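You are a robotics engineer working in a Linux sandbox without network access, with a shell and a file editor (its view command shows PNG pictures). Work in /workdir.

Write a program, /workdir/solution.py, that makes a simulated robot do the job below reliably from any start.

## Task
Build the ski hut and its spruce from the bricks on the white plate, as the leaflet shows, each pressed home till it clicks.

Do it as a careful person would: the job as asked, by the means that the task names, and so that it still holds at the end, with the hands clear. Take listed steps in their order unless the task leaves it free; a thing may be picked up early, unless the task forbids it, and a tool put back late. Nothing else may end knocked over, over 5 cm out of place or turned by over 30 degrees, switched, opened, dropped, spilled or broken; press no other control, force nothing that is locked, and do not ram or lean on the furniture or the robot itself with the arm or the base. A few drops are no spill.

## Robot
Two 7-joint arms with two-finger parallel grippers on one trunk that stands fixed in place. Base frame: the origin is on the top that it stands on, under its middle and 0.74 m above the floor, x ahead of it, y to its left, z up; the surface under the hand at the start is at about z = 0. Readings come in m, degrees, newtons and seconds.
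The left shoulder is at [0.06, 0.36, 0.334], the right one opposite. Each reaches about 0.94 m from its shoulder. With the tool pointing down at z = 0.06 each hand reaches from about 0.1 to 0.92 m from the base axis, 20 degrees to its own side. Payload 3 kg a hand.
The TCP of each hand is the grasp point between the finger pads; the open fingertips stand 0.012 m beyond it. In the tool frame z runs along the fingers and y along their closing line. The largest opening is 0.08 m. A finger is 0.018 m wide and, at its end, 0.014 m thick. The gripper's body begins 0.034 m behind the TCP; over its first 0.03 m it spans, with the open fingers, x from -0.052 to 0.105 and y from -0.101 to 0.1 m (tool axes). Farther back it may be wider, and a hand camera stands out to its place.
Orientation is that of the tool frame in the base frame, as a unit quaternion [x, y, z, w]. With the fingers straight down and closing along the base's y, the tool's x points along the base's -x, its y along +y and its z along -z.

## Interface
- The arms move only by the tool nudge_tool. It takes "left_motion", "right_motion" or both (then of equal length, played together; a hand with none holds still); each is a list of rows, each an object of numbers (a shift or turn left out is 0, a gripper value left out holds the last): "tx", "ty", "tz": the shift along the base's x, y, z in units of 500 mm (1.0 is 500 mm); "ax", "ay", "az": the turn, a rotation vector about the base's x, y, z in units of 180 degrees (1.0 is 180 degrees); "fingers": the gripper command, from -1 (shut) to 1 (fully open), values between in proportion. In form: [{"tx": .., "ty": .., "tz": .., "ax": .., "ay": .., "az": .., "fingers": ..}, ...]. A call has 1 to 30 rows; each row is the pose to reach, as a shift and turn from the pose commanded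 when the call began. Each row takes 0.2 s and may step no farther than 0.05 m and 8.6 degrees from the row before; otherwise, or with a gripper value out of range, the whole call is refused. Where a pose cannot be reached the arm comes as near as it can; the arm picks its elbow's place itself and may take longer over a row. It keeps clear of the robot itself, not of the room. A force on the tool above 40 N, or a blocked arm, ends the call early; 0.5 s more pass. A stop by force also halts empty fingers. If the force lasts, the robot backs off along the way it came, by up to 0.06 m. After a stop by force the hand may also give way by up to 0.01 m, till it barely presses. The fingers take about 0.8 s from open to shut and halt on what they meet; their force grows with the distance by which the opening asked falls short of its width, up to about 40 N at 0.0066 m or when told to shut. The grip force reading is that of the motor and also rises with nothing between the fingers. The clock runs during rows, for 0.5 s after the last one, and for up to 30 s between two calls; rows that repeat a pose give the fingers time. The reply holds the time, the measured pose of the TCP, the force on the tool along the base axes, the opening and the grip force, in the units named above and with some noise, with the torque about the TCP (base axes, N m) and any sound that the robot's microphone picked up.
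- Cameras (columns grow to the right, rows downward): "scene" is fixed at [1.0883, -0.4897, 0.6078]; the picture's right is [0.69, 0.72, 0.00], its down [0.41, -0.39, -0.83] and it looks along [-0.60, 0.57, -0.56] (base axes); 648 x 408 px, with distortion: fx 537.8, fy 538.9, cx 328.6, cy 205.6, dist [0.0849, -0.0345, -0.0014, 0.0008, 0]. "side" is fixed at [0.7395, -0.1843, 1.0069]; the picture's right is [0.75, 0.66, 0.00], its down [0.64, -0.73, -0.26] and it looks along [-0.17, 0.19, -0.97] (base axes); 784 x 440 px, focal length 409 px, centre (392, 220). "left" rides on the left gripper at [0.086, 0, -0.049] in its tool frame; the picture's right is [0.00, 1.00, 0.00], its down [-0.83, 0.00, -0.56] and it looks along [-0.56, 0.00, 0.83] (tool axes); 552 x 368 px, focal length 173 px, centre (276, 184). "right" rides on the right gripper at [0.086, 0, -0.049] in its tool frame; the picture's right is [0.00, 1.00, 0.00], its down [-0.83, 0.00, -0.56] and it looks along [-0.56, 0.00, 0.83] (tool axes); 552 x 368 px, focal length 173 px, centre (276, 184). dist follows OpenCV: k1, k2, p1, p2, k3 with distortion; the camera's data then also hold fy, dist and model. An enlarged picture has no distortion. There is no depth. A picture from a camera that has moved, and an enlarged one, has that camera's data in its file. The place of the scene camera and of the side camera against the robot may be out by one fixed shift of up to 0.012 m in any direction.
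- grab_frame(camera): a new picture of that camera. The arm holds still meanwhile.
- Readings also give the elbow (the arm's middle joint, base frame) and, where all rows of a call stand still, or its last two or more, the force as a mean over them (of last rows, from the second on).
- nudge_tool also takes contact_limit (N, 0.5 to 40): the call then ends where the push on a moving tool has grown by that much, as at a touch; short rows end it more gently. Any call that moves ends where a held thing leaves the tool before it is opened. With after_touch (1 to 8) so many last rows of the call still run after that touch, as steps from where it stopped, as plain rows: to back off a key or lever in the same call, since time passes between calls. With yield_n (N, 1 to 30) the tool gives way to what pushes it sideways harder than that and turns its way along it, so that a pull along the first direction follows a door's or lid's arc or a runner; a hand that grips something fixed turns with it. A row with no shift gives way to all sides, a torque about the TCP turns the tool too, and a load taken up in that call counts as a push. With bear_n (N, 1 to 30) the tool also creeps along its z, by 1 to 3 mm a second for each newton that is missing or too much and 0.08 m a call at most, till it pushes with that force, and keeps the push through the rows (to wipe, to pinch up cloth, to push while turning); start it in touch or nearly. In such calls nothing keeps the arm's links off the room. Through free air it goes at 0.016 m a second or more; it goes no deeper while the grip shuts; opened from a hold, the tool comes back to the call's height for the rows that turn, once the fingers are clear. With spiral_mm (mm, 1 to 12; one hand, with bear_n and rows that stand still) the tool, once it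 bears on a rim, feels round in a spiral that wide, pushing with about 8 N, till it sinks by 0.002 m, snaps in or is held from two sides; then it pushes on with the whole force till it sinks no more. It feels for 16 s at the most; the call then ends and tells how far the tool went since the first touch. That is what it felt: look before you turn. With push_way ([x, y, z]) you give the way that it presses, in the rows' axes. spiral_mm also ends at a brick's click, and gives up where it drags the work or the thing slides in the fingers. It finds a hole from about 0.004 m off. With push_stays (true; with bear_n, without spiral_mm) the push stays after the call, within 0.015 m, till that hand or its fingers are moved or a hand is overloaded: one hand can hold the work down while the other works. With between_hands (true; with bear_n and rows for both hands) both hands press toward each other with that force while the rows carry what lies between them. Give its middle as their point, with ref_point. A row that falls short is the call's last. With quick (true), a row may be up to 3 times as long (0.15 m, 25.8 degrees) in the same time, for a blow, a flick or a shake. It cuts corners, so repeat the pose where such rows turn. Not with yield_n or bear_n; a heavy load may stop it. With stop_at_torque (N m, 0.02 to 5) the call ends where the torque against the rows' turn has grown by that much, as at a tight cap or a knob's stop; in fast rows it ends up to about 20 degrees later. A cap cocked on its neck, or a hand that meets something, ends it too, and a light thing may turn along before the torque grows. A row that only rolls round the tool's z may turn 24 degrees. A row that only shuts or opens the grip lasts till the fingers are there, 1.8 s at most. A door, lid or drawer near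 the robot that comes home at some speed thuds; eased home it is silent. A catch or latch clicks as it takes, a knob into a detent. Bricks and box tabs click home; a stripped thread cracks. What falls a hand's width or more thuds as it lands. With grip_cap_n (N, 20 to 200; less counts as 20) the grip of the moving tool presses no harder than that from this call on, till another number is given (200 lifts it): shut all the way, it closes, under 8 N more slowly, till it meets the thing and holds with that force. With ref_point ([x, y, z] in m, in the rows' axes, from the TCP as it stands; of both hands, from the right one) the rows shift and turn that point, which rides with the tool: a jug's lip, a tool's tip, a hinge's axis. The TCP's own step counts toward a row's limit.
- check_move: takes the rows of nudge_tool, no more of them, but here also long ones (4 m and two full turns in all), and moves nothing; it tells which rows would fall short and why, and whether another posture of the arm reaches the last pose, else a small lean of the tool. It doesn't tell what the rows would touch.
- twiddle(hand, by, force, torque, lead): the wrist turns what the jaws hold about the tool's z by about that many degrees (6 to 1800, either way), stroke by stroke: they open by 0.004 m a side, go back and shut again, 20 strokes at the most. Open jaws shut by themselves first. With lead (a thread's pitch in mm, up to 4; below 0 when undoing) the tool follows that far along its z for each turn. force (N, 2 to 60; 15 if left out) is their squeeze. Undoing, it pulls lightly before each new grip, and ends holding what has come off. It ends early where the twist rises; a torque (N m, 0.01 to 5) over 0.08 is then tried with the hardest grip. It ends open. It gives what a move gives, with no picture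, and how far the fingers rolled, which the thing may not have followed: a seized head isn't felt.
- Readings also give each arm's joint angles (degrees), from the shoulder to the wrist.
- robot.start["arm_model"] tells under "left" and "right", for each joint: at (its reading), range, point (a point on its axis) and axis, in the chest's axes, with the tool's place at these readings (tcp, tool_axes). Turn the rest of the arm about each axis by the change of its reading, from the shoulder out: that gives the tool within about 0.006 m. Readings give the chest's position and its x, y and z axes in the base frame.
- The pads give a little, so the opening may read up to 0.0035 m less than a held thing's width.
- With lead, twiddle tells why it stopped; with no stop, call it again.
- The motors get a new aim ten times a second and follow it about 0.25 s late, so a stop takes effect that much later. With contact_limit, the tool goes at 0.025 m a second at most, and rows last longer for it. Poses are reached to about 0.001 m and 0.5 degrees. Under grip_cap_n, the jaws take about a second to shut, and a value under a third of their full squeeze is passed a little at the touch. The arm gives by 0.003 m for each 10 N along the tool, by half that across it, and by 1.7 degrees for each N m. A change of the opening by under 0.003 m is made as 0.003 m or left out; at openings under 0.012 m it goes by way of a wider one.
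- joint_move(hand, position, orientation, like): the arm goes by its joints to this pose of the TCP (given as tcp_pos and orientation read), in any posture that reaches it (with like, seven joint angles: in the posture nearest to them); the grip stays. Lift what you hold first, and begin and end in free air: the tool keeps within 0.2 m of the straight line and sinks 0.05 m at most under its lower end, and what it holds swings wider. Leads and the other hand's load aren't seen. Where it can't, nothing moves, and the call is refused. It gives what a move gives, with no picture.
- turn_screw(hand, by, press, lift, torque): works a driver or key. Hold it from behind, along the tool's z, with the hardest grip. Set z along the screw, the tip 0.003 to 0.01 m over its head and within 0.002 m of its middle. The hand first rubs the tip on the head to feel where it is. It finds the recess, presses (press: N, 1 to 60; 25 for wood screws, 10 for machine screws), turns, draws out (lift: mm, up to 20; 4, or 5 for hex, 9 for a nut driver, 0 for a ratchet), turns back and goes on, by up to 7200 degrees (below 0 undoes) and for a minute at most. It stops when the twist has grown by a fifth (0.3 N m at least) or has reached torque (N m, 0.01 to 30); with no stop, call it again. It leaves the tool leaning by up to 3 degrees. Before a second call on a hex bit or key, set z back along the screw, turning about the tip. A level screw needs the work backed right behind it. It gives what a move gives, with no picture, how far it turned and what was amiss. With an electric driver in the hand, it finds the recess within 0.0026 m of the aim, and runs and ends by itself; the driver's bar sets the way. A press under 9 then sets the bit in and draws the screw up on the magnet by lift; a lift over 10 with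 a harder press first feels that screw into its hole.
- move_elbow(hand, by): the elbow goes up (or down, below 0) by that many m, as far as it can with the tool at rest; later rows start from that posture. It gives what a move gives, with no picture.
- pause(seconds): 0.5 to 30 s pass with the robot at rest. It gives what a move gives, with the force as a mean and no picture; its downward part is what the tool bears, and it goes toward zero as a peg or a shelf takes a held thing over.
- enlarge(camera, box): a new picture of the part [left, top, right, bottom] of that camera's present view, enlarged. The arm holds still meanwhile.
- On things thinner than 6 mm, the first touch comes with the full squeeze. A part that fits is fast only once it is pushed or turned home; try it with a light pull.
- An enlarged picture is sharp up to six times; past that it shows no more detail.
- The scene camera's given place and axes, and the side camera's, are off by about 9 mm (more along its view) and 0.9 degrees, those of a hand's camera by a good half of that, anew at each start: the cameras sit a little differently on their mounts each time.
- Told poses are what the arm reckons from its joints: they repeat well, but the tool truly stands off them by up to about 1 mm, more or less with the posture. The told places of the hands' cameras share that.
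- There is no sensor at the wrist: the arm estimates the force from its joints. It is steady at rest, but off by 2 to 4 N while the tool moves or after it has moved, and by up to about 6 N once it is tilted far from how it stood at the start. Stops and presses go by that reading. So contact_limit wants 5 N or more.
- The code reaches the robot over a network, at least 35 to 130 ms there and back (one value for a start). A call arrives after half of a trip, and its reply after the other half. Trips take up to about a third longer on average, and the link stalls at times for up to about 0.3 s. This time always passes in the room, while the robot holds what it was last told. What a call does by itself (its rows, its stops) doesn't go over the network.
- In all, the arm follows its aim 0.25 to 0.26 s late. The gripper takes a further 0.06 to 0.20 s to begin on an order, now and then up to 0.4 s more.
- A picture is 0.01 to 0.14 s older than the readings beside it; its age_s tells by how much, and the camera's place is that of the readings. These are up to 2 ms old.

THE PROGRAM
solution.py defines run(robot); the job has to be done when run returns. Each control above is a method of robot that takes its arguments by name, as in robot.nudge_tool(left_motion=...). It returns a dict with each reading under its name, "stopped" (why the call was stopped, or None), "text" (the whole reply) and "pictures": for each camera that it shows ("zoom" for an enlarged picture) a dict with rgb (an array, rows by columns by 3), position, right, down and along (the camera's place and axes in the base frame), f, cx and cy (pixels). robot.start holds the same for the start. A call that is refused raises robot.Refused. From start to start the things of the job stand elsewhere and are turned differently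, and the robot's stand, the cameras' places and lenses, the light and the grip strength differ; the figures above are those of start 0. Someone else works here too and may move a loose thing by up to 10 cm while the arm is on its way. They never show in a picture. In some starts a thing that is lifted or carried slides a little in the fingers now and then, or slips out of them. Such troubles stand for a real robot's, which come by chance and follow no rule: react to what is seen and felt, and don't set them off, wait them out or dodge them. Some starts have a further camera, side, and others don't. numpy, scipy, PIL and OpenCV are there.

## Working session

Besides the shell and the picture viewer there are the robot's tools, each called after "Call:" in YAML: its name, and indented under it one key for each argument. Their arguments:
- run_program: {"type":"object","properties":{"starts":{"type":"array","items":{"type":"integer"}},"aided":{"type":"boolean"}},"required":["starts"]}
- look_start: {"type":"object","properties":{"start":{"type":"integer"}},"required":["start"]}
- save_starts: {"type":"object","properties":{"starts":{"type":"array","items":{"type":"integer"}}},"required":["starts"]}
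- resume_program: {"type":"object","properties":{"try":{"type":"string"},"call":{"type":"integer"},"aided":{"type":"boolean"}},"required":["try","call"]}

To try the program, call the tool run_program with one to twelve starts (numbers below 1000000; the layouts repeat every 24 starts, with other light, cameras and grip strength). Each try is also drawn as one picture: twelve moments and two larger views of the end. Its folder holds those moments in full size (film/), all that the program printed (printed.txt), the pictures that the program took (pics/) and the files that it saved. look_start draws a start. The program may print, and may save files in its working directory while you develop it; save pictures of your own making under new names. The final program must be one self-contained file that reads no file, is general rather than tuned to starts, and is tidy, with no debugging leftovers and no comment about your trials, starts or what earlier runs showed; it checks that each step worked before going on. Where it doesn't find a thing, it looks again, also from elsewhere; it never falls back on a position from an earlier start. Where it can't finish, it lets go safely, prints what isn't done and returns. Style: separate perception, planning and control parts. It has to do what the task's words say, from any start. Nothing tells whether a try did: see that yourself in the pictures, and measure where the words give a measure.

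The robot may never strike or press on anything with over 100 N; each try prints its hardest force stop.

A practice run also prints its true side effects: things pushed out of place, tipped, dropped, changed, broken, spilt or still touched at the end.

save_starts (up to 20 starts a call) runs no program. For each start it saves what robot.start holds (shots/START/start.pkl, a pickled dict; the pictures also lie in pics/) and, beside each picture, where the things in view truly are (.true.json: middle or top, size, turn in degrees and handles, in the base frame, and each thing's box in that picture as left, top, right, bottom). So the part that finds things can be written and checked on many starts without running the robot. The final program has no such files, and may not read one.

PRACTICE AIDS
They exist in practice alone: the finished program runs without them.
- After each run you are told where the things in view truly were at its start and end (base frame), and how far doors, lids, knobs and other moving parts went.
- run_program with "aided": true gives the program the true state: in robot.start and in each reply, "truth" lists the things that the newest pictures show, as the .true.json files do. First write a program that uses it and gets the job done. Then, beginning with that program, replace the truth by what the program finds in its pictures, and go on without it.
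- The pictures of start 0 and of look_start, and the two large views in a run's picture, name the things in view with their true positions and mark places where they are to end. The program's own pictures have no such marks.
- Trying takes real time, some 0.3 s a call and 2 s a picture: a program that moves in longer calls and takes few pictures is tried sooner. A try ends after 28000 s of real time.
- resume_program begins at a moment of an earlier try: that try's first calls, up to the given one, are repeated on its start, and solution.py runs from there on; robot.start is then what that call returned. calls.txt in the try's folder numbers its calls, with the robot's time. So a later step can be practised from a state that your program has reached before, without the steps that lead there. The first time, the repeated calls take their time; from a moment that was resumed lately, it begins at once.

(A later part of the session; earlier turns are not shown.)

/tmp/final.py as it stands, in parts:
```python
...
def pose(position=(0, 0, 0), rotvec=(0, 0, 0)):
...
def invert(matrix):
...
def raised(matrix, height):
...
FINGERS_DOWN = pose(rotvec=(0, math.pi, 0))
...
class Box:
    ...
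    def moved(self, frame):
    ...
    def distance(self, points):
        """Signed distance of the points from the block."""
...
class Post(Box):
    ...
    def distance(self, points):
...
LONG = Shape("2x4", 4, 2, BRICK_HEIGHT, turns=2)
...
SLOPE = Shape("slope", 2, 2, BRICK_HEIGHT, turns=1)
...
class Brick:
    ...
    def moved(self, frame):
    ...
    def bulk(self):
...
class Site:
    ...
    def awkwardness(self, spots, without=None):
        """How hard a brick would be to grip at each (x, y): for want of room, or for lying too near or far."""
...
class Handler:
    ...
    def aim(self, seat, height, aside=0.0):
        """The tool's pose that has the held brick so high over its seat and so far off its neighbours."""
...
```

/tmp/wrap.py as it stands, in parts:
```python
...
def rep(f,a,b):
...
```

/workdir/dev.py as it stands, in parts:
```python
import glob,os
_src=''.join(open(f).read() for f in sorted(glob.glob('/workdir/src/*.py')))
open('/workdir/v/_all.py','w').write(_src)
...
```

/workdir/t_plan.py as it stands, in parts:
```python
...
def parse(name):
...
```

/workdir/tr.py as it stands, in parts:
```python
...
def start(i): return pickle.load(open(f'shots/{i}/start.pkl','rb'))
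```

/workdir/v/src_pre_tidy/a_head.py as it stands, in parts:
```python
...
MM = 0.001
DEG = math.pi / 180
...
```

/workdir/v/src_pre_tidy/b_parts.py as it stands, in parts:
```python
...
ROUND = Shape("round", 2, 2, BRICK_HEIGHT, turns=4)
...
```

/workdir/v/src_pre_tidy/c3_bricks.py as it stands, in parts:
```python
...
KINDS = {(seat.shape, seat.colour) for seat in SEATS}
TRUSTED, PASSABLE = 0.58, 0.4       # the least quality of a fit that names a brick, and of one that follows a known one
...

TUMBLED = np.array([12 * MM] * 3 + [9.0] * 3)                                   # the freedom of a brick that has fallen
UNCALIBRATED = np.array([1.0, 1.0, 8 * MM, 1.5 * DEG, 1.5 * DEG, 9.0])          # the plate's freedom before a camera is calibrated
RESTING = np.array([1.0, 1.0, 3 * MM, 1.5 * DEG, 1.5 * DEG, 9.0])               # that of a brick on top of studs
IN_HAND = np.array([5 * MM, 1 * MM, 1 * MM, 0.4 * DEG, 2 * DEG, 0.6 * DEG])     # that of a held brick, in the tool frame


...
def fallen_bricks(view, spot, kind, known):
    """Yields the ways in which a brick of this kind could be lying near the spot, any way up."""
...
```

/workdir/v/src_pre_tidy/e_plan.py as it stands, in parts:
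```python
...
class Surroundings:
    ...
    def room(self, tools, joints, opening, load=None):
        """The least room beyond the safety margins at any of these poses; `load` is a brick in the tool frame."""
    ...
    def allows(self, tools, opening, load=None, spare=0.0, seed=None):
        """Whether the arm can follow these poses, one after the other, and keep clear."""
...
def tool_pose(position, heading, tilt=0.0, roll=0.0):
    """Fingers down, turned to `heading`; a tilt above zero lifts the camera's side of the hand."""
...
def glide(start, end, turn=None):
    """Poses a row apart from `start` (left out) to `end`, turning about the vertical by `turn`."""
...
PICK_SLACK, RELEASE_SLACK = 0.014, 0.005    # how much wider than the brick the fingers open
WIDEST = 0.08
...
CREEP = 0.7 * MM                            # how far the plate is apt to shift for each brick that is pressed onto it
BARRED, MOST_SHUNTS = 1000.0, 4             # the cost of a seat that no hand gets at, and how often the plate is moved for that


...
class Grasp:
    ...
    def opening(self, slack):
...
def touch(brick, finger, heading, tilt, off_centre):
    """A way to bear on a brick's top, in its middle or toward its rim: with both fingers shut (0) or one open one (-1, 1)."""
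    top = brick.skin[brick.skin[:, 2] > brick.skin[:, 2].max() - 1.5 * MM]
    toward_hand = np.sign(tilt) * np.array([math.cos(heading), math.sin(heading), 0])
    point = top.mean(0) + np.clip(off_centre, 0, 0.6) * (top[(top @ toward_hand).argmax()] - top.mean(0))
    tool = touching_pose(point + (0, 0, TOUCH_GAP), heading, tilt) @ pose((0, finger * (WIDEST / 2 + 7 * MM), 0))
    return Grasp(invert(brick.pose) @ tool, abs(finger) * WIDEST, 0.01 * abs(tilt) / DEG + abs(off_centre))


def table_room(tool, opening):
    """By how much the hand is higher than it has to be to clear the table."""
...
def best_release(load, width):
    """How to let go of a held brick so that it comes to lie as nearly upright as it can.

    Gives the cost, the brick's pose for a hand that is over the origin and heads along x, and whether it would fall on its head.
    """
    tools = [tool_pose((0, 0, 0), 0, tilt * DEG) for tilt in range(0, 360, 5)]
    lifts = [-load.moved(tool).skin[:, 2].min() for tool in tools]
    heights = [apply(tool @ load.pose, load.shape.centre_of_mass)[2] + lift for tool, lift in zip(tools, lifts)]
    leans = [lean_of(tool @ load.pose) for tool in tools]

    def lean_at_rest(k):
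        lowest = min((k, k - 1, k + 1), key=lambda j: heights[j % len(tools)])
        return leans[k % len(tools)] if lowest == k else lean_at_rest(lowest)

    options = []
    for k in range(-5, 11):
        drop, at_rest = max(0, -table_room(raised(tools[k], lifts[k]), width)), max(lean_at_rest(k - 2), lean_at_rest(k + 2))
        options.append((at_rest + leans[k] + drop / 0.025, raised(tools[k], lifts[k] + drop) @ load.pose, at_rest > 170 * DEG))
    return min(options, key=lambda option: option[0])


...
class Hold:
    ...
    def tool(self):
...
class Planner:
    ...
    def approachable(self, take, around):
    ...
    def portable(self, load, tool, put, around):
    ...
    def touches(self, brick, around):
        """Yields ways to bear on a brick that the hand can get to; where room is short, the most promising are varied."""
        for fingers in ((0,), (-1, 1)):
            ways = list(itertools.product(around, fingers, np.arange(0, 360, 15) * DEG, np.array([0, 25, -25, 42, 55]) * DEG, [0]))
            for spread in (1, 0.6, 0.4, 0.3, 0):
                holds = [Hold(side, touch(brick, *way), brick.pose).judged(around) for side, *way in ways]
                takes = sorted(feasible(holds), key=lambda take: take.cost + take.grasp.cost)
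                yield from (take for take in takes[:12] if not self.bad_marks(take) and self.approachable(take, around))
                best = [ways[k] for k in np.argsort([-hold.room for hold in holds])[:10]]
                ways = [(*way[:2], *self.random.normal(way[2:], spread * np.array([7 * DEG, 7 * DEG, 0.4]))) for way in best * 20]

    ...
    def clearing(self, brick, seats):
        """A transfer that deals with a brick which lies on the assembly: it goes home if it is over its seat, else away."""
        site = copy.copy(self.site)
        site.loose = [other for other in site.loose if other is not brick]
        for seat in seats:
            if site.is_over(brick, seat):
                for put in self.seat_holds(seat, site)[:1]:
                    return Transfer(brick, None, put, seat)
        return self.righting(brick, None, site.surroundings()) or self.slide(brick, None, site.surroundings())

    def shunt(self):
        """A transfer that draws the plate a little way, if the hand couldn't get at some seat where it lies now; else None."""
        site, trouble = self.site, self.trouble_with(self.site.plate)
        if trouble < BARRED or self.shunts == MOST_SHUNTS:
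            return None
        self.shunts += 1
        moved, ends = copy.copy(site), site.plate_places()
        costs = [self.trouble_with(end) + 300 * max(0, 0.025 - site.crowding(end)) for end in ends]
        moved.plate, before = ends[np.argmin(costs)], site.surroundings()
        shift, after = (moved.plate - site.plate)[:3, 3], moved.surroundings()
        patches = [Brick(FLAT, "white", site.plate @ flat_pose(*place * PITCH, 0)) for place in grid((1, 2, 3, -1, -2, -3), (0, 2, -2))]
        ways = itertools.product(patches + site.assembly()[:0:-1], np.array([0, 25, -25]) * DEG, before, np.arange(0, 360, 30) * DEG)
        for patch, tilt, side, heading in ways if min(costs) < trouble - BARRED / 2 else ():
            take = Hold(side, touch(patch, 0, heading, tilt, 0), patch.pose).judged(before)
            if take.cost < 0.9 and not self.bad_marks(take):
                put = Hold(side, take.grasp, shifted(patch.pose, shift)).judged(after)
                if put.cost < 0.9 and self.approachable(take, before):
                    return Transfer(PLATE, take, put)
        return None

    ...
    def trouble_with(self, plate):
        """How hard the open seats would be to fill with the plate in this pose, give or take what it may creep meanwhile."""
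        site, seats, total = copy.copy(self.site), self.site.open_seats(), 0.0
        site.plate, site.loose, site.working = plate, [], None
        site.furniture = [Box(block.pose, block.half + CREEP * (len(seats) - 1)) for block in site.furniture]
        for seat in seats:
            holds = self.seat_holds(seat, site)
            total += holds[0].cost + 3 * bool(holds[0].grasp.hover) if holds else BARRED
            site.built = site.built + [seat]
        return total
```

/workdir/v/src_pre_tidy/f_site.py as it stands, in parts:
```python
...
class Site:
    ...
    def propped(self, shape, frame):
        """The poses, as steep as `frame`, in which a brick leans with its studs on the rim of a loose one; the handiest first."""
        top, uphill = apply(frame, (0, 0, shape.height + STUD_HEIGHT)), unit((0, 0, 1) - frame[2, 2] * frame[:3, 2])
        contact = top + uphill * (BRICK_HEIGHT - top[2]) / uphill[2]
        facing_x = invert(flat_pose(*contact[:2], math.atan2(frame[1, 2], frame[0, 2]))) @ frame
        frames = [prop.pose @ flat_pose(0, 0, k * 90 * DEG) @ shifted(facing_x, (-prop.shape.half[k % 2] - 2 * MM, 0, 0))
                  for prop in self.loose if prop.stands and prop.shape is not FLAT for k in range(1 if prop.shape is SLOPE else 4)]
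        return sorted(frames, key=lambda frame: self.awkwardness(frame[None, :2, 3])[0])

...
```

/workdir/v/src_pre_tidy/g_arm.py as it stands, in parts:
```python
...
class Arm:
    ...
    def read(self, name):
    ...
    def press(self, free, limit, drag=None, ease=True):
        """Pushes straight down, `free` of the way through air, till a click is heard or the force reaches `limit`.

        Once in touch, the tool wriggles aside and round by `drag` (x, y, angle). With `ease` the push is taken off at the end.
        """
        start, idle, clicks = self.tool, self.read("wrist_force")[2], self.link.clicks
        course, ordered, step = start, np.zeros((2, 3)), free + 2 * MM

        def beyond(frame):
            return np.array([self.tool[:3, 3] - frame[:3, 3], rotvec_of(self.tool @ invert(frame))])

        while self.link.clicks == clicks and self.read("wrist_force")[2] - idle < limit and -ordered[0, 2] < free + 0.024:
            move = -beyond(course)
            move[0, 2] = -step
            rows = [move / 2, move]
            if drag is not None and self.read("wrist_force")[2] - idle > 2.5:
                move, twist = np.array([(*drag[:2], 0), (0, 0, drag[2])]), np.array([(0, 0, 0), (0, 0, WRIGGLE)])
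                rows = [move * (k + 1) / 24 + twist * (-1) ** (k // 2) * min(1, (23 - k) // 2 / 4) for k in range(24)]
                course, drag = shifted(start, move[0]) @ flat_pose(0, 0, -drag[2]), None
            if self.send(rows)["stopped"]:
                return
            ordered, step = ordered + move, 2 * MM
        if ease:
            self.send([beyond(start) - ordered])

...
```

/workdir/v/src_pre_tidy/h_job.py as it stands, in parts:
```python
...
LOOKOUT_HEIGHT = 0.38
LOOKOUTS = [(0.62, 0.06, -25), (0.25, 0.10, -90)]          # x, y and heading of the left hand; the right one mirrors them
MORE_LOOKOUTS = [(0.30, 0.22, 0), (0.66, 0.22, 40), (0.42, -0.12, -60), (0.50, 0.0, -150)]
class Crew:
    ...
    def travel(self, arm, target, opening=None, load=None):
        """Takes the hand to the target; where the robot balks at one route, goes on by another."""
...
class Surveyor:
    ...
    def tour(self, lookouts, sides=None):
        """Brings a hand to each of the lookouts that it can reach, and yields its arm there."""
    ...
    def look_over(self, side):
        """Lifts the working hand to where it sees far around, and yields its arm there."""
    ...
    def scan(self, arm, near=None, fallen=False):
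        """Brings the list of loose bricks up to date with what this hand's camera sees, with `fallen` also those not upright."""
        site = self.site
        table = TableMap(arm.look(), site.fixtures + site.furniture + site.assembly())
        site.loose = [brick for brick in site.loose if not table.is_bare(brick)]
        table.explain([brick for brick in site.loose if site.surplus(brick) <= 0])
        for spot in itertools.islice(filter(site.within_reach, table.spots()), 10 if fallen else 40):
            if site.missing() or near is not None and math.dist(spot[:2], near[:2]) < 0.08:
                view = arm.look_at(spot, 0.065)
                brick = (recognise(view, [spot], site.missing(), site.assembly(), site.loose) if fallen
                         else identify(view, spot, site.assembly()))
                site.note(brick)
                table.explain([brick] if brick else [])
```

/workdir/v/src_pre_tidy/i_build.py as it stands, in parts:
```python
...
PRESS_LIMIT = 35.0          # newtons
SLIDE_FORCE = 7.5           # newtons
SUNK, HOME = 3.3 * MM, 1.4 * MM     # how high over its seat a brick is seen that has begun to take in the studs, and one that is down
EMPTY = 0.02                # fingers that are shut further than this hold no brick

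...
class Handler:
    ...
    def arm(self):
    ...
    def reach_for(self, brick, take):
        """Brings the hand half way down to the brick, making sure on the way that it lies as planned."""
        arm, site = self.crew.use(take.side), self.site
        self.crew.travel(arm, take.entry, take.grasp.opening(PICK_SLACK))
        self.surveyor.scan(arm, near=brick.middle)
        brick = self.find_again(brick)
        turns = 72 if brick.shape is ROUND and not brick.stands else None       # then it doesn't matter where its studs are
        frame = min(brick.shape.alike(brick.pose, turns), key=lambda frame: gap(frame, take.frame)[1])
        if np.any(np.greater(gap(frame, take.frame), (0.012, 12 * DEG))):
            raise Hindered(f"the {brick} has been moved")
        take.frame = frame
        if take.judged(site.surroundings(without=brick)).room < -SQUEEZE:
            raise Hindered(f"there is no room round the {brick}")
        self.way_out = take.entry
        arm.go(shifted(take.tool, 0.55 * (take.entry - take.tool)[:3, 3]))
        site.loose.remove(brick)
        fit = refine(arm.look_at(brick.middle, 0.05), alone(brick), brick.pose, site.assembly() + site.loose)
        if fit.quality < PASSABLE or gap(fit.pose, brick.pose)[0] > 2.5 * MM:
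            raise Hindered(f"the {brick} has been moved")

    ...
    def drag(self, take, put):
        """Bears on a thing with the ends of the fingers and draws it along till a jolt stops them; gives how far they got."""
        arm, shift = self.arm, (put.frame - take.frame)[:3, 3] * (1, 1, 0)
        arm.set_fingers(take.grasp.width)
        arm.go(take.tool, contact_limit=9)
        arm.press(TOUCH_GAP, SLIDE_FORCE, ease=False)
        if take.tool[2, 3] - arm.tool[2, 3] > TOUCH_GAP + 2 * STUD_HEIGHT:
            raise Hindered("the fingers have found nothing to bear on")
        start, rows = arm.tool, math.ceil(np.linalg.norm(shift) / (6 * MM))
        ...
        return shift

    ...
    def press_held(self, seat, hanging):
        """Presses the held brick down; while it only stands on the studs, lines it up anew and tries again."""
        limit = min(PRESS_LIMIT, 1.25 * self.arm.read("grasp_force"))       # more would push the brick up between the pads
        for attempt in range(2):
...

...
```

```bash
cd /workdir && cat >> /tmp/wrap.py <<'EOF'
rep('c3','''TUMBLED = np.array([12 * MM] * 3 + [9.0] * 3)                                   # the freedom of a brick that has fallen
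UNCALIBRATED = np.array([1.0, 1.0, 8 * MM, 1.5 * DEG, 1.5 * DEG, 9.0])          # the plate's freedom before a camera is calibrated
RESTING = np.array([1.0, 1.0, 3 * MM, 1.5 * DEG, 1.5 * DEG, 9.0])               # that of a brick on top of studs
IN_HAND = np.array([5 * MM, 1 * MM, 1 * MM, 0.4 * DEG, 2 * DEG, 0.6 * DEG])     # that of a held brick, in the tool frame
''','''# How free the pose is of: a fallen brick, the plate before a camera is calibrated, a brick on top of studs,
# and a held brick (in the tool frame).
TUMBLED = np.array([12 * MM] * 3 + [9.0] * 3)
UNCALIBRATED = np.array([1.0, 1.0, 8 * MM, 1.5 * DEG, 1.5 * DEG, 9.0])
RESTING = np.array([1.0, 1.0, 3 * MM, 1.5 * DEG, 1.5 * DEG, 9.0])
IN_HAND = np.array([5 * MM, 1 * MM, 1 * MM, 0.4 * DEG, 2 * DEG, 0.6 * DEG])
''')
rep('e_','''BARRED, MOST_SHUNTS = 1000.0, 4             # the cost of a seat that no hand gets at, and how often the plate is moved for that
''','''BARRED = 1000.0                             # the cost of a seat that no hand gets at
MOST_SHUNTS = 4                             # how often the plate is moved to give the hands a way to such seats
''')
rep('e_','''    Gives the cost, the brick's pose for a hand that is over the origin and heads along x, and whether it would fall on its head.
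''','''    Gives the cost, the brick's pose for a hand that is over the origin and heads along x, and whether the brick
    would fall on its head.
''')
rep('e_','''    """A way to bear on a brick's top, in its middle or toward its rim: with both fingers shut (0) or one open one (-1, 1)."""''',
'''    """A way to bear on a brick's top, in the middle or off it: with shut fingers (0) or one open finger (-1, 1)."""''')
rep('e_','''"""Yields ways to bear on a brick that the hand can get to; where room is short, the most promising are varied."""''',
'''"""Yields ways to bear on a brick that the hand can get to; where room is short, the best are varied."""''')
rep('e_','''"""A transfer that deals with a brick which lies on the assembly: it goes home if it is over its seat, else away."""''',
'''"""A transfer for a brick that lies on the assembly: it goes home if it is over its seat, else away."""''')
rep('e_','''"""A transfer that draws the plate a little way, if the hand couldn't get at some seat where it lies now; else None."""''',
'''"""A transfer that draws the plate a little way, if no hand gets at some seat where it lies now; else None."""''')
rep('e_','''"""How hard the open seats would be to fill with the plate in this pose, give or take what it may creep meanwhile."""''',
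'''"""How hard the open seats would be to fill with the plate in this pose, give or take what it may creep."""''')
rep('f_','''"""The poses, as steep as `frame`, in which a brick leans with its studs on the rim of a loose one; the handiest first."""''',
'''"""The poses, as steep as `frame`, in which a brick leans with its studs on a loose one; the handiest first."""''')
rep('g_','''        Once in touch, the tool wriggles aside and round by `drag` (x, y, angle). With `ease` the push is taken off at the end.
''','''        Once in touch, the tool wriggles aside and round by `drag` (x, y, angle). With `ease` the push is taken off
        at the end.
''')
rep('h_','''LOOKOUTS = [(0.62, 0.06, -25), (0.25, 0.10, -90)]          # x, y and heading of the left hand; the right one mirrors them''',
'''LOOKOUTS = [(0.62, 0.06, -25), (0.25, 0.10, -90)]      # x, y and heading of the left hand; the right one mirrors them''')
rep('h_','''"""Brings the list of loose bricks up to date with what this hand's camera sees, with `fallen` also those not upright."""''',
'''"""Brings the loose bricks up to date with what this hand's camera sees; with `fallen`, tumbled ones too."""''')
rep('i_','''SUNK, HOME = 3.3 * MM, 1.4 * MM     # how high over its seat a brick is seen that has begun to take in the studs, and one that is down
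''','''SUNK = 3.3 * MM             # how high over its seat a brick is seen that has begun to take in the studs
HOME = 1.4 * MM             # and one that is down
''')
rep('i_','''        turns = 72 if brick.shape is ROUND and not brick.stands else None       # then it doesn't matter where its studs are''',
'''        turns = 72 if brick.shape is ROUND and not brick.stands else None       # lying, its studs may point anyhow''')
rep('i_','''"""Bears on a thing with the ends of the fingers and draws it along till a jolt stops them; gives how far they got."""''',
'''"""Bears on a thing with the fingers' ends and draws it along till a jolt stops them; gives how far they got."""''')
rep('i_','''        limit = min(PRESS_LIMIT, 1.25 * self.arm.read("grasp_force"))       # more would push the brick up between the pads''',
'''        limit = min(PRESS_LIMIT, 1.25 * self.arm.read("grasp_force"))   # more would push the brick up between the pads''')

def wrap_file(p):
    while True:
        s=open(p).read(); L=s.split('\n')
        bad=[i for i,l in enumerate(L) if len(l)>120 and (p,l) not in given_up]
        if not bad: return
        i=bad[0]; stack=[]; cands=[]
        toks=list(tokenize.generate_tokens(io.StringIO(s).readline))
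        for n,t in enumerate(toks):
            if t.start[0]>i+1: break
            if t.start[0]==i+1 and stack and toks[n-1].start[0]==i+1 and t.type not in(tokenize.NL,tokenize.NEWLINE,tokenize.COMMENT):
                prev=toks[n-1].string
                pr={'for':0,'if':1,'and':2,'or':2}.get(t.string, 3 if prev==',' else 4 if t.string in '+-@&*' and t.type==tokenize.OP and prev not in '([,=' else None)
                col=stack[-1]
                if pr is not None and t.start[1]<=120 and col+len(L[i])-t.start[1]<=120 and t.start[1]>col+8:
                    cands.append((len(stack),pr,t.start[1] if pr==0 else -t.start[1],t.start[1],col))
            if t.type==tokenize.OP and t.string in '([{': stack.append(t.end[1])
            if t.type==tokenize.OP and t.string in ')]}': stack.pop()
        if not cands: given_up.add((p,L[i])); print('MANUAL',p,L[i]); continue
        *_,c,col=min(cands)
        L[i:i+1]=[L[i][:c].rstrip(),' '*col+L[i][c:]]
        print(L[i]);print(L[i+1])
        new='\n'.join(L); assert ast.dump(ast.parse(new))==ast.dump(ast.parse(s))
        open(p,'w').write(new)
given_up=set()
for p in sorted(glob.glob('/workdir/src/*.py')): wrap_file(p)
EOF
python3 /tmp/wrap.py
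```

```text
    rings = (outline(view, [brick], width * margin) & ~outline(view, [brick, *others], margin // 4)
             for width in (1, 2, 4))
                if (shape, colour) in KINDS and all(screen.bulk.distance(raised(fit.pose, MM)[:3, 3]) > 0.01
                                                    for screen in screens):
    own, *rivals = (outline_support(fit.pose @ pose(step))
                    for step in grid((0, -PITCH, PITCH), (0, -PITCH, PITCH), [0]))
    return fit.quality > PASSABLE and evidence > 0 and all((rival - PASSABLE).sum() < 1.2 * evidence + 3
                                                           for rival in rivals)
    fallen = [brick for spot in spots
              for kind in kinds for brick in fallen_bricks(view, spot, kind, known) if not (upright and brick.stands)]
        blocks += [Post.between((-r, -r, 0), (r, r, top), foot)
                   for r, top in ((0.072, 0.04), (0.066, 0.1), (0.059, 0.25))]
        tops = [apply(brick.pose, brick.shape.crown) if lean_of(brick.pose) < 8 * DEG else brick.skin
                for brick in bricks]
            for blocks, low, span, margin in ((HAND_BLOCKS, low_body, 0.17, 5 * MM),
                                              (fingers, low_tip, 0.09, 0.6 * MM)):
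            inner = [tool for tool in leg
                     if min(np.linalg.norm((tool - other)[:2, 3]) for other in (start, end)) > 0.07]
        sidesteps = [(reach * math.cos(a), reach * math.sin(a), 0)
                     for reach in (0.11, 0.22) for a in np.arange(8) * 45 * DEG]
    return [pose(start[:3, 3] + t * shift, (0, 0, heading + t * turn)) @ pose(rotvec=first + t * (last - first))
            @ FINGERS_DOWN
    return Grasp(tool, width, 0.04 * abs(tilt) / DEG + 0.5 * (width > 0.05) + 0.7 * (shape is LONG and offset != 0),
                 hover)
        offsets = (-4.5 * MM,) if shape is SLOPE else (0, -0.014,
                                                       0.014) if shape is LONG and degrees % 180 == 0 else (0,)
        drop, at_rest = max(0, -table_room(raised(tools[k], lifts[k]), width)), max(lean_at_rest(k - 2),
                                                                                    lean_at_rest(k + 2))
        options.append((at_rest + leans[k] + drop / 0.025, raised(tools[k], lifts[k] + drop) @ load.pose,
                        at_rest > 170 * DEG))
        upright = tool_pose(apply(brick.pose, shape.centre_of_mass - axis * (axis @ shape.centre_of_mass)),
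                            math.atan2(-x, y), 0, math.asin(z))
            self.room = around[self.side].room(tools, joints,
                                               self.grasp.opening(RELEASE_SLACK if self.at_seat else PICK_SLACK))
                ease = np.array([to_limit / 30, (joints[:, 3].min() - 36 * DEG) / 25,
                                 np.abs(joints[:, 5]).min() / 15]) / DEG
            for take in feasible(Hold(put.side, put.grasp, frame).judged(around)
                                 for frame in brick.shape.alike(brick.pose)):
        return around[take.side].connects(site.rest_pose(take.side), take.entry, take.grasp.opening(PICK_SLACK),
                                          floor=site.safe_height())
        return self.portable(transfer.brick.moved(invert(take.tool)), take.entry, transfer.put,
                             around) and self.approachable(take, around)
        detour = sum(weight * np.linalg.norm(spots - frame[:2, 3], axis=1)
                     for weight, frame in ((1, brick.pose), (1.5, self.site.plate)))
            ways = list(itertools.product(around, fingers, np.arange(0, 360, 15) * DEG,
                                          np.array([0, 25, -25, 42, 55]) * DEG, [0]))
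                ways = [(*way[:2], *self.random.normal(way[2:], spread * np.array([7 * DEG, 7 * DEG, 0.4])))
                        for way in best * 20]
            if put.cost < math.inf and around[take.side].allows(glide(take.tool, put.tool), take.grasp.width,
                                                                spare=-1 * MM):
        spots = spots[np.argsort(self.site.awkwardness(spots, without) + 2
                                 * np.linalg.norm(spots - tool[:2, 3], axis=1))]
            frames += [flat_pose(*spot, heading_of(tool) + turn) @ release
                       for spot, turn in itertools.product(spots[:150], TURNS)]
        takes = itertools.islice((take for take in takes if around[take.side].allows([take.tool], take.grasp.width)),
                                 40)
        for anyhow, take in itertools.product((False, True),
                                              [take for take in takes if self.approachable(take, around)]):
        patches = [Brick(FLAT, "white", site.plate @ flat_pose(*place * PITCH, 0))
                   for place in grid((1, 2, 3, -1, -2, -3), (0, 2, -2))]
        ways = itertools.product(patches + site.assembly()[:0:-1], np.array([0, 25, -25]) * DEG, before,
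                                 np.arange(0, 360, 30) * DEG)
                    options += [(cost, Transfer(brick, take, put, seat), around)
                                for cost, take, put in self.direct(brick, puts, around)]
        return [np.min([block.distance(points) for block in blocks], 0)
                for blocks in (bricks, self.fixtures + self.furniture)]
        spots = grid(*[np.arange(low, high, 0.03)
                       for low, high in zip(np.min(self.ground, 0), np.max(self.ground, 0))], [0.01])
        return np.maximum([(0.055 - to_bricks) / 0.03, (0.1 - to_bricks) / 0.2, (0.15 - to_blocks) / 0.07,
                           strain / 0.08], 0).sum(0)
        frames = [prop.pose @ flat_pose(0, 0, k * 90 * DEG)
                  @ shifted(facing_x, (-prop.shape.half[k % 2] - 2 * MM, 0, 0))
                  for prop in self.loose if prop.stands and prop.shape is not FLAT
                  for k in range(1 if prop.shape is SLOPE else 4)]
            shifts = np.outer(np.arange(1, 4 if self.touches_assembly(brick) else 19) * 0.01,
                              (math.cos(angle), math.sin(angle), 0))
                     for cost, shift, ok in zip(self.awkwardness(spots[:, :2], brick), shifts, np.cumprod(free))
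                     if ok][2::2]
        rows = [dict(zip(("tx", "ty", "tz", "ax", "ay", "az"),
                         np.append(np.divide(shift, 0.5), np.divide(turn, math.pi)).tolist()))
MANUAL /workdir/src/g_arm.py         while self.link.clicks == clicks and self.read("wrist_force")[2] - idle < limit and -ordered[0, 2] < free + 0.024:
                    self.crew.travel(arm, tool_pose((x, sense * y, LOOKOUT_HEIGHT), sense * heading * DEG, 20 * DEG),
                                     WIDEST)
            fit = max((locate(view, site.model(), guess, 0.018, 7 * DEG) for guess in guesses),
                      key=lambda fit: fit.quality)
        for count, arm in enumerate(itertools.chain(self.look_over(site.working), self.tour(LOOKOUTS),
                                                    self.tour(MORE_LOOKOUTS))):
        site.loose = [other for other in site.loose
                      if not (other.like(brick) and math.dist(other.middle, brick.middle) < 0.02)]
        return bool(self.arm.send([((0, 0, -depth * (k + 1) / rows), (0, 0, 0)) for k in range(rows)],
                                  contact_limit=7)["stopped"])
            if all(around.allows([self.aim(seat, height)], self.arm.opening + wider, spare=0.2 * MM
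                                 if height else -0.6 * MM)
            drag = np.append((1.3 + 0.3 * attempt) * (apply(home, spot) - apply(home @ offset, spot))[:2],
                             -yaw_of(offset))
```

```bash
cd /workdir && cat > /tmp/w2.py <<'EOF'
import glob
def rep(f,a,b):
    p=glob.glob('/workdir/src/'+f+'*')[0]; s=open(p).read(); assert s.count(a)==1,(f,a,s.count(a)); open(p,'w').write(s.replace(a,b))
rep('c3','''                if (shape, colour) in KINDS and all(screen.bulk.distance(raised(fit.pose, MM)[:3, 3]) > 0.01
                                                    for screen in screens):
''','''                foot = raised(fit.pose, MM)[:3, 3]
                if (shape, colour) in KINDS and all(screen.bulk.distance(foot) > 0.01 for screen in screens):
''')
rep('c3','''    return fit.quality > PASSABLE and evidence > 0 and all((rival - PASSABLE).sum() < 1.2 * evidence + 3
                                                           for rival in rivals)
''','''    return (fit.quality > PASSABLE and evidence > 0
            and all((rival - PASSABLE).sum() < 1.2 * evidence + 3 for rival in rivals))
''')
rep('c3','''    fallen = [brick for spot in spots
              for kind in kinds for brick in fallen_bricks(view, spot, kind, known) if not (upright and brick.stands)]
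''','''    fallen = [brick for spot in spots for kind in kinds for brick in fallen_bricks(view, spot, kind, known)
              if not (upright and brick.stands)]
''')
rep('e_','''    return [pose(start[:3, 3] + t * shift, (0, 0, heading + t * turn)) @ pose(rotvec=first + t * (last - first))
            @ FINGERS_DOWN
''','''    return [pose(start[:3, 3] + t * shift, (0, 0, heading + t * turn))
            @ pose(rotvec=first + t * (last - first)) @ FINGERS_DOWN
''')
rep('e_','''    return Grasp(tool, width, 0.04 * abs(tilt) / DEG + 0.5 * (width > 0.05) + 0.7 * (shape is LONG and offset != 0),
                 hover)
''','''    cost = 0.04 * abs(tilt) / DEG + 0.5 * (width > 0.05) + 0.7 * (shape is LONG and offset != 0)
    return Grasp(tool, width, cost, hover)
''')
rep('e_','''        offsets = (-4.5 * MM,) if shape is SLOPE else (0, -0.014,
                                                       0.014) if shape is LONG and degrees % 180 == 0 else (0,)
''','''        across_long = shape is LONG and degrees % 180 == 0
        offsets = (-4.5 * MM,) if shape is SLOPE else (0, -0.014, 0.014) if across_long else (0,)
''')
rep('e_','''        drop, at_rest = max(0, -table_room(raised(tools[k], lifts[k]), width)), max(lean_at_rest(k - 2),
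                                                                                    lean_at_rest(k + 2))
''','''        drop = max(0, -table_room(raised(tools[k], lifts[k]), width))
        at_rest = max(lean_at_rest(k - 2), lean_at_rest(k + 2))
''')
rep('e_','''            self.room = around[self.side].room(tools, joints,
                                               self.grasp.opening(RELEASE_SLACK if self.at_seat else PICK_SLACK))
''','''            opening = self.grasp.opening(RELEASE_SLACK if self.at_seat else PICK_SLACK)
            self.room = around[self.side].room(tools, joints, opening)
''')
rep('e_','''        return self.portable(transfer.brick.moved(invert(take.tool)), take.entry, transfer.put,
                             around) and self.approachable(take, around)
''','''        load = transfer.brick.moved(invert(take.tool))
        return self.portable(load, take.entry, transfer.put, around) and self.approachable(take, around)
''')
rep('e_','''            if put.cost < math.inf and around[take.side].allows(glide(take.tool, put.tool), take.grasp.width,
                                                                spare=-1 * MM):
''','''            if (put.cost < math.inf
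                    and around[take.side].allows(glide(take.tool, put.tool), take.grasp.width, spare=-1 * MM)):
''')
rep('e_','''        spots = spots[np.argsort(self.site.awkwardness(spots, without) + 2
                                 * np.linalg.norm(spots - tool[:2, 3], axis=1))]
''','''        costs = self.site.awkwardness(spots, without) + 2 * np.linalg.norm(spots - tool[:2, 3], axis=1)
        spots = spots[np.argsort(costs)]
''')
rep('e_','''        takes = itertools.islice((take for take in takes if around[take.side].allows([take.tool], take.grasp.width)),
                                 40)
''','''        takes = (take for take in takes if around[take.side].allows([take.tool], take.grasp.width))
        takes = itertools.islice(takes, 40)
''')
rep('e_','''        for anyhow, take in itertools.product((False, True),
                                              [take for take in takes if self.approachable(take, around)]):
''','''        takes = [take for take in takes if self.approachable(take, around)]
        for anyhow, take in itertools.product((False, True), takes):
''')
rep('g_','''        while self.link.clicks == clicks and self.read("wrist_force")[2] - idle < limit and -ordered[0, 2] < free + 0.024:
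''','''        while (self.link.clicks == clicks and self.read("wrist_force")[2] - idle < limit
               and -ordered[0, 2] < free + 0.024):
''')
rep('h_','''                    self.crew.travel(arm, tool_pose((x, sense * y, LOOKOUT_HEIGHT), sense * heading * DEG, 20 * DEG),
                                     WIDEST)
''','''                    lookout = tool_pose((x, sense * y, LOOKOUT_HEIGHT), sense * heading * DEG, 20 * DEG)
                    self.crew.travel(arm, lookout, WIDEST)
''')
rep('h_','''        for count, arm in enumerate(itertools.chain(self.look_over(site.working), self.tour(LOOKOUTS),
                                                    self.tour(MORE_LOOKOUTS))):
''','''        stations = itertools.chain(self.look_over(site.working), self.tour(LOOKOUTS), self.tour(MORE_LOOKOUTS))
        for count, arm in enumerate(stations):
''')
rep('i_','''            if all(around.allows([self.aim(seat, height)], self.arm.opening + wider, spare=0.2 * MM
                                 if height else -0.6 * MM)
''','''            if all(around.allows([self.aim(seat, height)], self.arm.opening + wider,
                                 spare=0.2 * MM if height else -0.6 * MM)
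''')
EOF
python3 /tmp/w2.py && cat src/*.py > /tmp/final.py && python3 /tmp/unused.py; diff -r v/src_pre_tidy src | grep -c '^[<>]'; grep -n "foot\b" src/c3_bricks.py; sed -n '/^def identify/,/^def /p' src/c3_bricks.py; grep -n "lookout\b" src/h_job.py; sed -n '/^def pinch/,/^def /p' src/e_plan.py; grep -n "stations" src/*.py; grep -n "forward(" *.py | head
```

```text
unused top run
stored never read []
long []
221
138:                foot = raised(fit.pose, MM)[:3, 3]
139:                if (shape, colour) in KINDS and all(screen.bulk.distance(foot) > 0.01 for screen in screens):
def identify(view, spot, screens=(), shapes=SHAPES, reach=0.016):
    """The upright brick that lies near the spot and in full sight, or None."""
    best, best_quality = None, TRUSTED
    for shape in shapes:
        model = [Brick(shape, "", np.eye(4))]
        guesses = [flat_pose(*spot[:2], yaw) for yaw in np.arange(0, 360 / shape.turns, 7.5) * DEG]
        for _, guess in search(view, model, guesses, reach + (PITCH if shape is LONG else 0), screens, keep=3):
            fit = refine(view, model, guess, screens)
            quality = min(fit.quality + (0.04 if shape is LONG else 0), TRUSTED / 0.3 * fit.share(fit.wire.on_stud))
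            if quality > best_quality:
                colour = colour_of(view, Brick(shape, "", fit.pose), screens)
                foot = raised(fit.pose, MM)[:3, 3]
                if (shape, colour) in KINDS and all(screen.bulk.distance(foot) > 0.01 for screen in screens):
                    best = Brick(shape, colour, levelled(fit.pose)) if fit.wire.in_sight > 0.8 else None
                    best_quality = quality
    return best


def locate(view, model, guess, reach, swing, screens=(), freedom=ON_TABLE, depths=(0,)):
65:                    lookout = tool_pose((x, sense * y, LOOKOUT_HEIGHT), sense * heading * DEG, 20 * DEG)
66:                    self.crew.travel(arm, lookout, WIDEST)
68:                    print(f"A lookout is passed over: {trouble}.")
def pinches(brick):
    """Ways to hold a brick that lies any way up by two opposite walls; those that can turn it upright come first."""
    shape, grasps = brick.shape, []
    first = math.atan2(brick.pose[2, 1], brick.pose[2, 0]) if shape is ROUND else 0
    for angle in first + np.arange(0, 360, 30 if shape is ROUND else 90) * DEG:
        axis = np.array([math.cos(angle), math.sin(angle), 0])
        (x, y, z), width = brick.pose[:3, :3] @ axis, np.ptp(shape.corners @ axis)
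        if abs(z) > math.sin(40 * DEG):
            continue
        upright = tool_pose(apply(brick.pose, shape.centre_of_mass - axis * (axis @ shape.centre_of_mass)),
                            math.atan2(-x, y), 0, math.asin(z))
        pads = grid((-5 * MM, 0, 5 * MM), (1.2 * MM - width / 2, width / 2 - 1.2 * MM), (-2 * MM, 3 * MM, 8 * MM))
        for tilt, (aside, up) in itertools.product(PINCH_TILTS, grid(np.arange(-12, 13, 4), np.arange(0, 21, 3)) * MM):
            tool = upright @ pose((aside, 0, -up), (0, tilt, 0))
            load = brick.moved(invert(tool))
            bearing = (load.depth_of(pads) > 0.8 * MM).reshape(3, 2, 3).all(1).mean()
            if bearing and table_room(tool, width + PICK_SLACK) > 0 and load.skin[:, 2].min() > -0.03:
                cost = best_release(load, width)[0] + 1.2 * (1 - bearing) + 15 * math.hypot(aside, up) + 1.5 * abs(z)
                grasps.append(Grasp(invert(load.pose), width, cost + 0.1 * abs(tilt) + 5 * width))
    return sorted(grasps, key=lambda grasp: grasp.cost)


GRASPS = {shape: square_grasps(shape) for shape in SHAPES}


@dataclass
class Hold:
    """One arm with one grasp at one place."""
    side: str
    grasp: Grasp
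    frame: np.ndarray       # the brick's pose there
    at_seat: bool = False
    room: float = -math.inf
    cost: float = math.inf

    @property
    def tool(self):
        return self.frame @ self.grasp.tool

    @property
    def entry(self):
        """Where the hand waits and looks before it goes in."""
        if self.at_seat:
            return raised(self.tool, SEAT_RISE + self.grasp.hover)
        return shifted(self.tool, PICK_RISE * unit((0, 0, 1) - self.tool[:3, 2]))

    def judged(self, around):
        """Works out the room and the cost; a hold that the arm can't get to keeps an endless cost."""
        chain, tool = around[self.side].chain, raised(self.tool, self.grasp.hover if self.at_seat else 0)
        if np.linalg.norm((tool[:3, 3] - 0.207 * tool[:3, 2] - chain.shoulder)[:2]) > 0.81:
            return self
        tools = np.array([tool, (tool + self.entry) / 2, self.entry])
        joints, sound = chain.solve(tools)
        to_limit = np.minimum(joints - chain.low, chain.high - joints).min()
        if sound.all() and to_limit > 8 * DEG:
            opening = self.grasp.opening(RELEASE_SLACK if self.at_seat else PICK_SLACK)
            self.room = around[self.side].room(tools, joints, opening)
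            if self.room > (1.5 * MM if self.grasp.grips and not self.at_seat else 0):
                ease = np.array([to_limit / 30, (joints[:, 3].min() - 36 * DEG) / 25,
                                 np.abs(joints[:, 5]).min() / 15]) / DEG
                self.cost = 0.5 * np.maximum(0, 1 - ease).sum() + 0.8 * max(0, 1 - self.room / (12 * MM))
        return self


def feasible(holds):
src/h_job.py:188:        stations = itertools.chain(self.look_over(site.working), self.tour(LOOKOUTS), self.tour(MORE_LOOKOUTS))
src/h_job.py:189:        for count, arm in enumerate(stations):
solution.py:1103:    def forward(self, joints):
```

```bash
cd /workdir && cat > /tmp/coll.py <<'EOF'
import ast,glob
def fns(d):
    src=''.join(open(p).read() for p in sorted(glob.glob(d+'/*.py')))
    t=ast.parse(src); out={}
    def go(n,pre):
        for c in n.body:
            if isinstance(c,ast.ClassDef): go(c,pre+c.name+'.')
            elif isinstance(c,ast.FunctionDef): out[pre+c.name]=c
    go(t,''); return out
a,b=fns('v/src_pre_tidy'),fns('src')
def nodoc(f):
    body=f.body[1:] if ast.get_docstring(f) else f.body
    return '\n'.join(ast.dump(x) for x in body)
import collections
for k in b:
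    if nodoc(a[k])!=nodoc(b[k]):
        st=lambda f:collections.Counter(n.id for n in ast.walk(f) if isinstance(n,ast.Name) and isinstance(n.ctx,ast.Store))
        old={n.id for n in ast.walk(a[k]) if isinstance(n,ast.Name)}|{x.arg for x in a[k].args.args}
        new=st(b[k])-st(a[k])
        print(k,[(n,'COLLIDES' if n in old else '') for n in new])
EOF
python3 /tmp/coll.py; sed -n 18,30p src/c3_bricks.py; sed -n 60,72p src/c3_bricks.py
```

```text
Shape.alike [('yaws', '')]
Shape.wire []
View.without []
search [('weights', '')]
find_bins [('found', 'COLLIDES'), ('half', '')]
TableMap.__init__ [('free', 'COLLIDES')]
TableMap.spots []
colour_of [('_', '')]
identify [('foot', '')]
square_grasp [('cost', '')]
square_grasps [('across_long', '')]
best_release []
Hold.judged [('opening', '')]
Planner.passable [('load', '')]
Planner.way_to_set_down [('costs', '')]
Planner.righting [('takes', 'COLLIDES')]
Surveyor.tour [('lookout', '')]
Surveyor.review [('stations', '')]

    def __init__(self, view, screens):
        middle, half = np.array([*view.eye[:2], 0.01]), min(0.55, 1.45 * view.eye[2] + 0.05)
        self.view = view.from_above(middle, half, self.CELL)
        free = np.repeat(np.uint8(255) * ~outline(view, [*screens, *view.screens], grow=2)[..., None], 3, 2)
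        free[[0, -1]] = free[:, [0, -1]] = 0
        free = View(free, view.camera, view.focal, view.centre).from_above(middle, half, self.CELL)
        self.seen = free.rgb[..., 0] > 250
        self.colour = log_colour(cv2.GaussianBlur(self.view.rgb, (0, 0), 0.8))
        self.wood = self._wood()
        light, tint = self.colour[..., 0], np.linalg.norm(self.colour[..., 1:] - self.wood[1:], axis=2)
        rough = cv2.blur(np.abs(light - cv2.GaussianBlur(light, (0, 0), 2)), (5, 5))
        wooden = np.float32(self.seen & (tint < 0.085) & (rough < 0.035) & (light < self.wood[0] + 0.55))
        while True:
            odd = np.float32(self.odd)
            share = cv2.blur(odd, (11, 11)) - 1.3 * cv2.blur(odd, (41, 41)) / seen
            _, peak, _, pixel = cv2.minMaxLoc(cv2.GaussianBlur(share, (0, 0), 1.5) * untried)
            if peak < 0.3:
                return
            cv2.circle(untried, pixel, 9, 0, -1)
            yield self.view.on_level(pixel, 0.01)

    def assembly_guesses(self, model, frame):
        """Poses within 0.15 m of `frame` where the model's outline covers what isn't wood, the likeliest first."""
        evidence, found = np.where(self.seen, np.float32(self.odd), np.float32(0.4)), []
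        rows, columns = np.indices(evidence.shape)
```

```bash
cd /workdir && sed -n 30,42p src/c3_bricks.py | grep -n free; cat src/*.py > solution.py && python3 -c "import solution; print(solution.run)" && tail -60 solution.py && rm -rf v/src_031 && cp -r src v/src_031 && md5sum solution.py
```

```text
<function run at 0x7fd9325abec0>
                handler.slide(brick, hold, transfer.put)
            else:
                handler.pick(brick, hold)
                hold = transfer.put
                handler.place(transfer.seat, hold) if transfer.seat else handler.set_down(hold)
        except Hindered:
            self.planner.failures.append(hold)
            raise

    def recover(self):
        """Draws the hand back, frees it and looks the site over again."""
        self.free_hand()
        self.surveyor.review()

    def free_hand(self):
        handler, site = self.handler, self.site
        if site.working is None:
            return
        arm = handler.arm
        if handler.load:
            arm.set_fingers(0)
        if arm.opening < EMPTY:
            handler.load = None
        handler.draw_back()
        put = handler.load and self.planner.way_to_set_down(arm.side, arm.tool, handler.load)
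        if put:
            self.planner.failures.append(put)
            handler.set_down(put)
        self.leave_load()

    def leave_load(self):
        """The last resort for a brick that is still held: it is lowered onto what is below and let go."""
        handler = self.handler
        if handler.load:
            handler.way_out = handler.arm.tool
            any(handler.lower(0.1) for _ in range(5))
            handler.let_go(PICK_SLACK)
            handler.draw_back()

    def wind_up(self):
        """Lets go of any brick, takes the hands away and reports what is left undone."""
        for step in (self.free_hand, self.free_hand, self.leave_load, self.crew.park):
            try:
                step()
            except Hindered as trouble:
                print(f"While winding up: {trouble}.")
        undone = ", ".join(map(str, self.site.open_seats()))
        print(f"Not built in: {undone}." if undone else "The hut and the spruce are built.")
        for seat in self.site.built:
            if seat not in self.handler.clicked:
                print(f"The {seat} is down, but no click was heard.")


def run(robot):
    builder = Builder(robot)
    try:
        builder.build()
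    except Hindered as trouble:
        print(f"The job is given up: {trouble}.")
    builder.wind_up()
ebb7bf01e2029b05e7f5c2ce2b5627b6  solution.py
```

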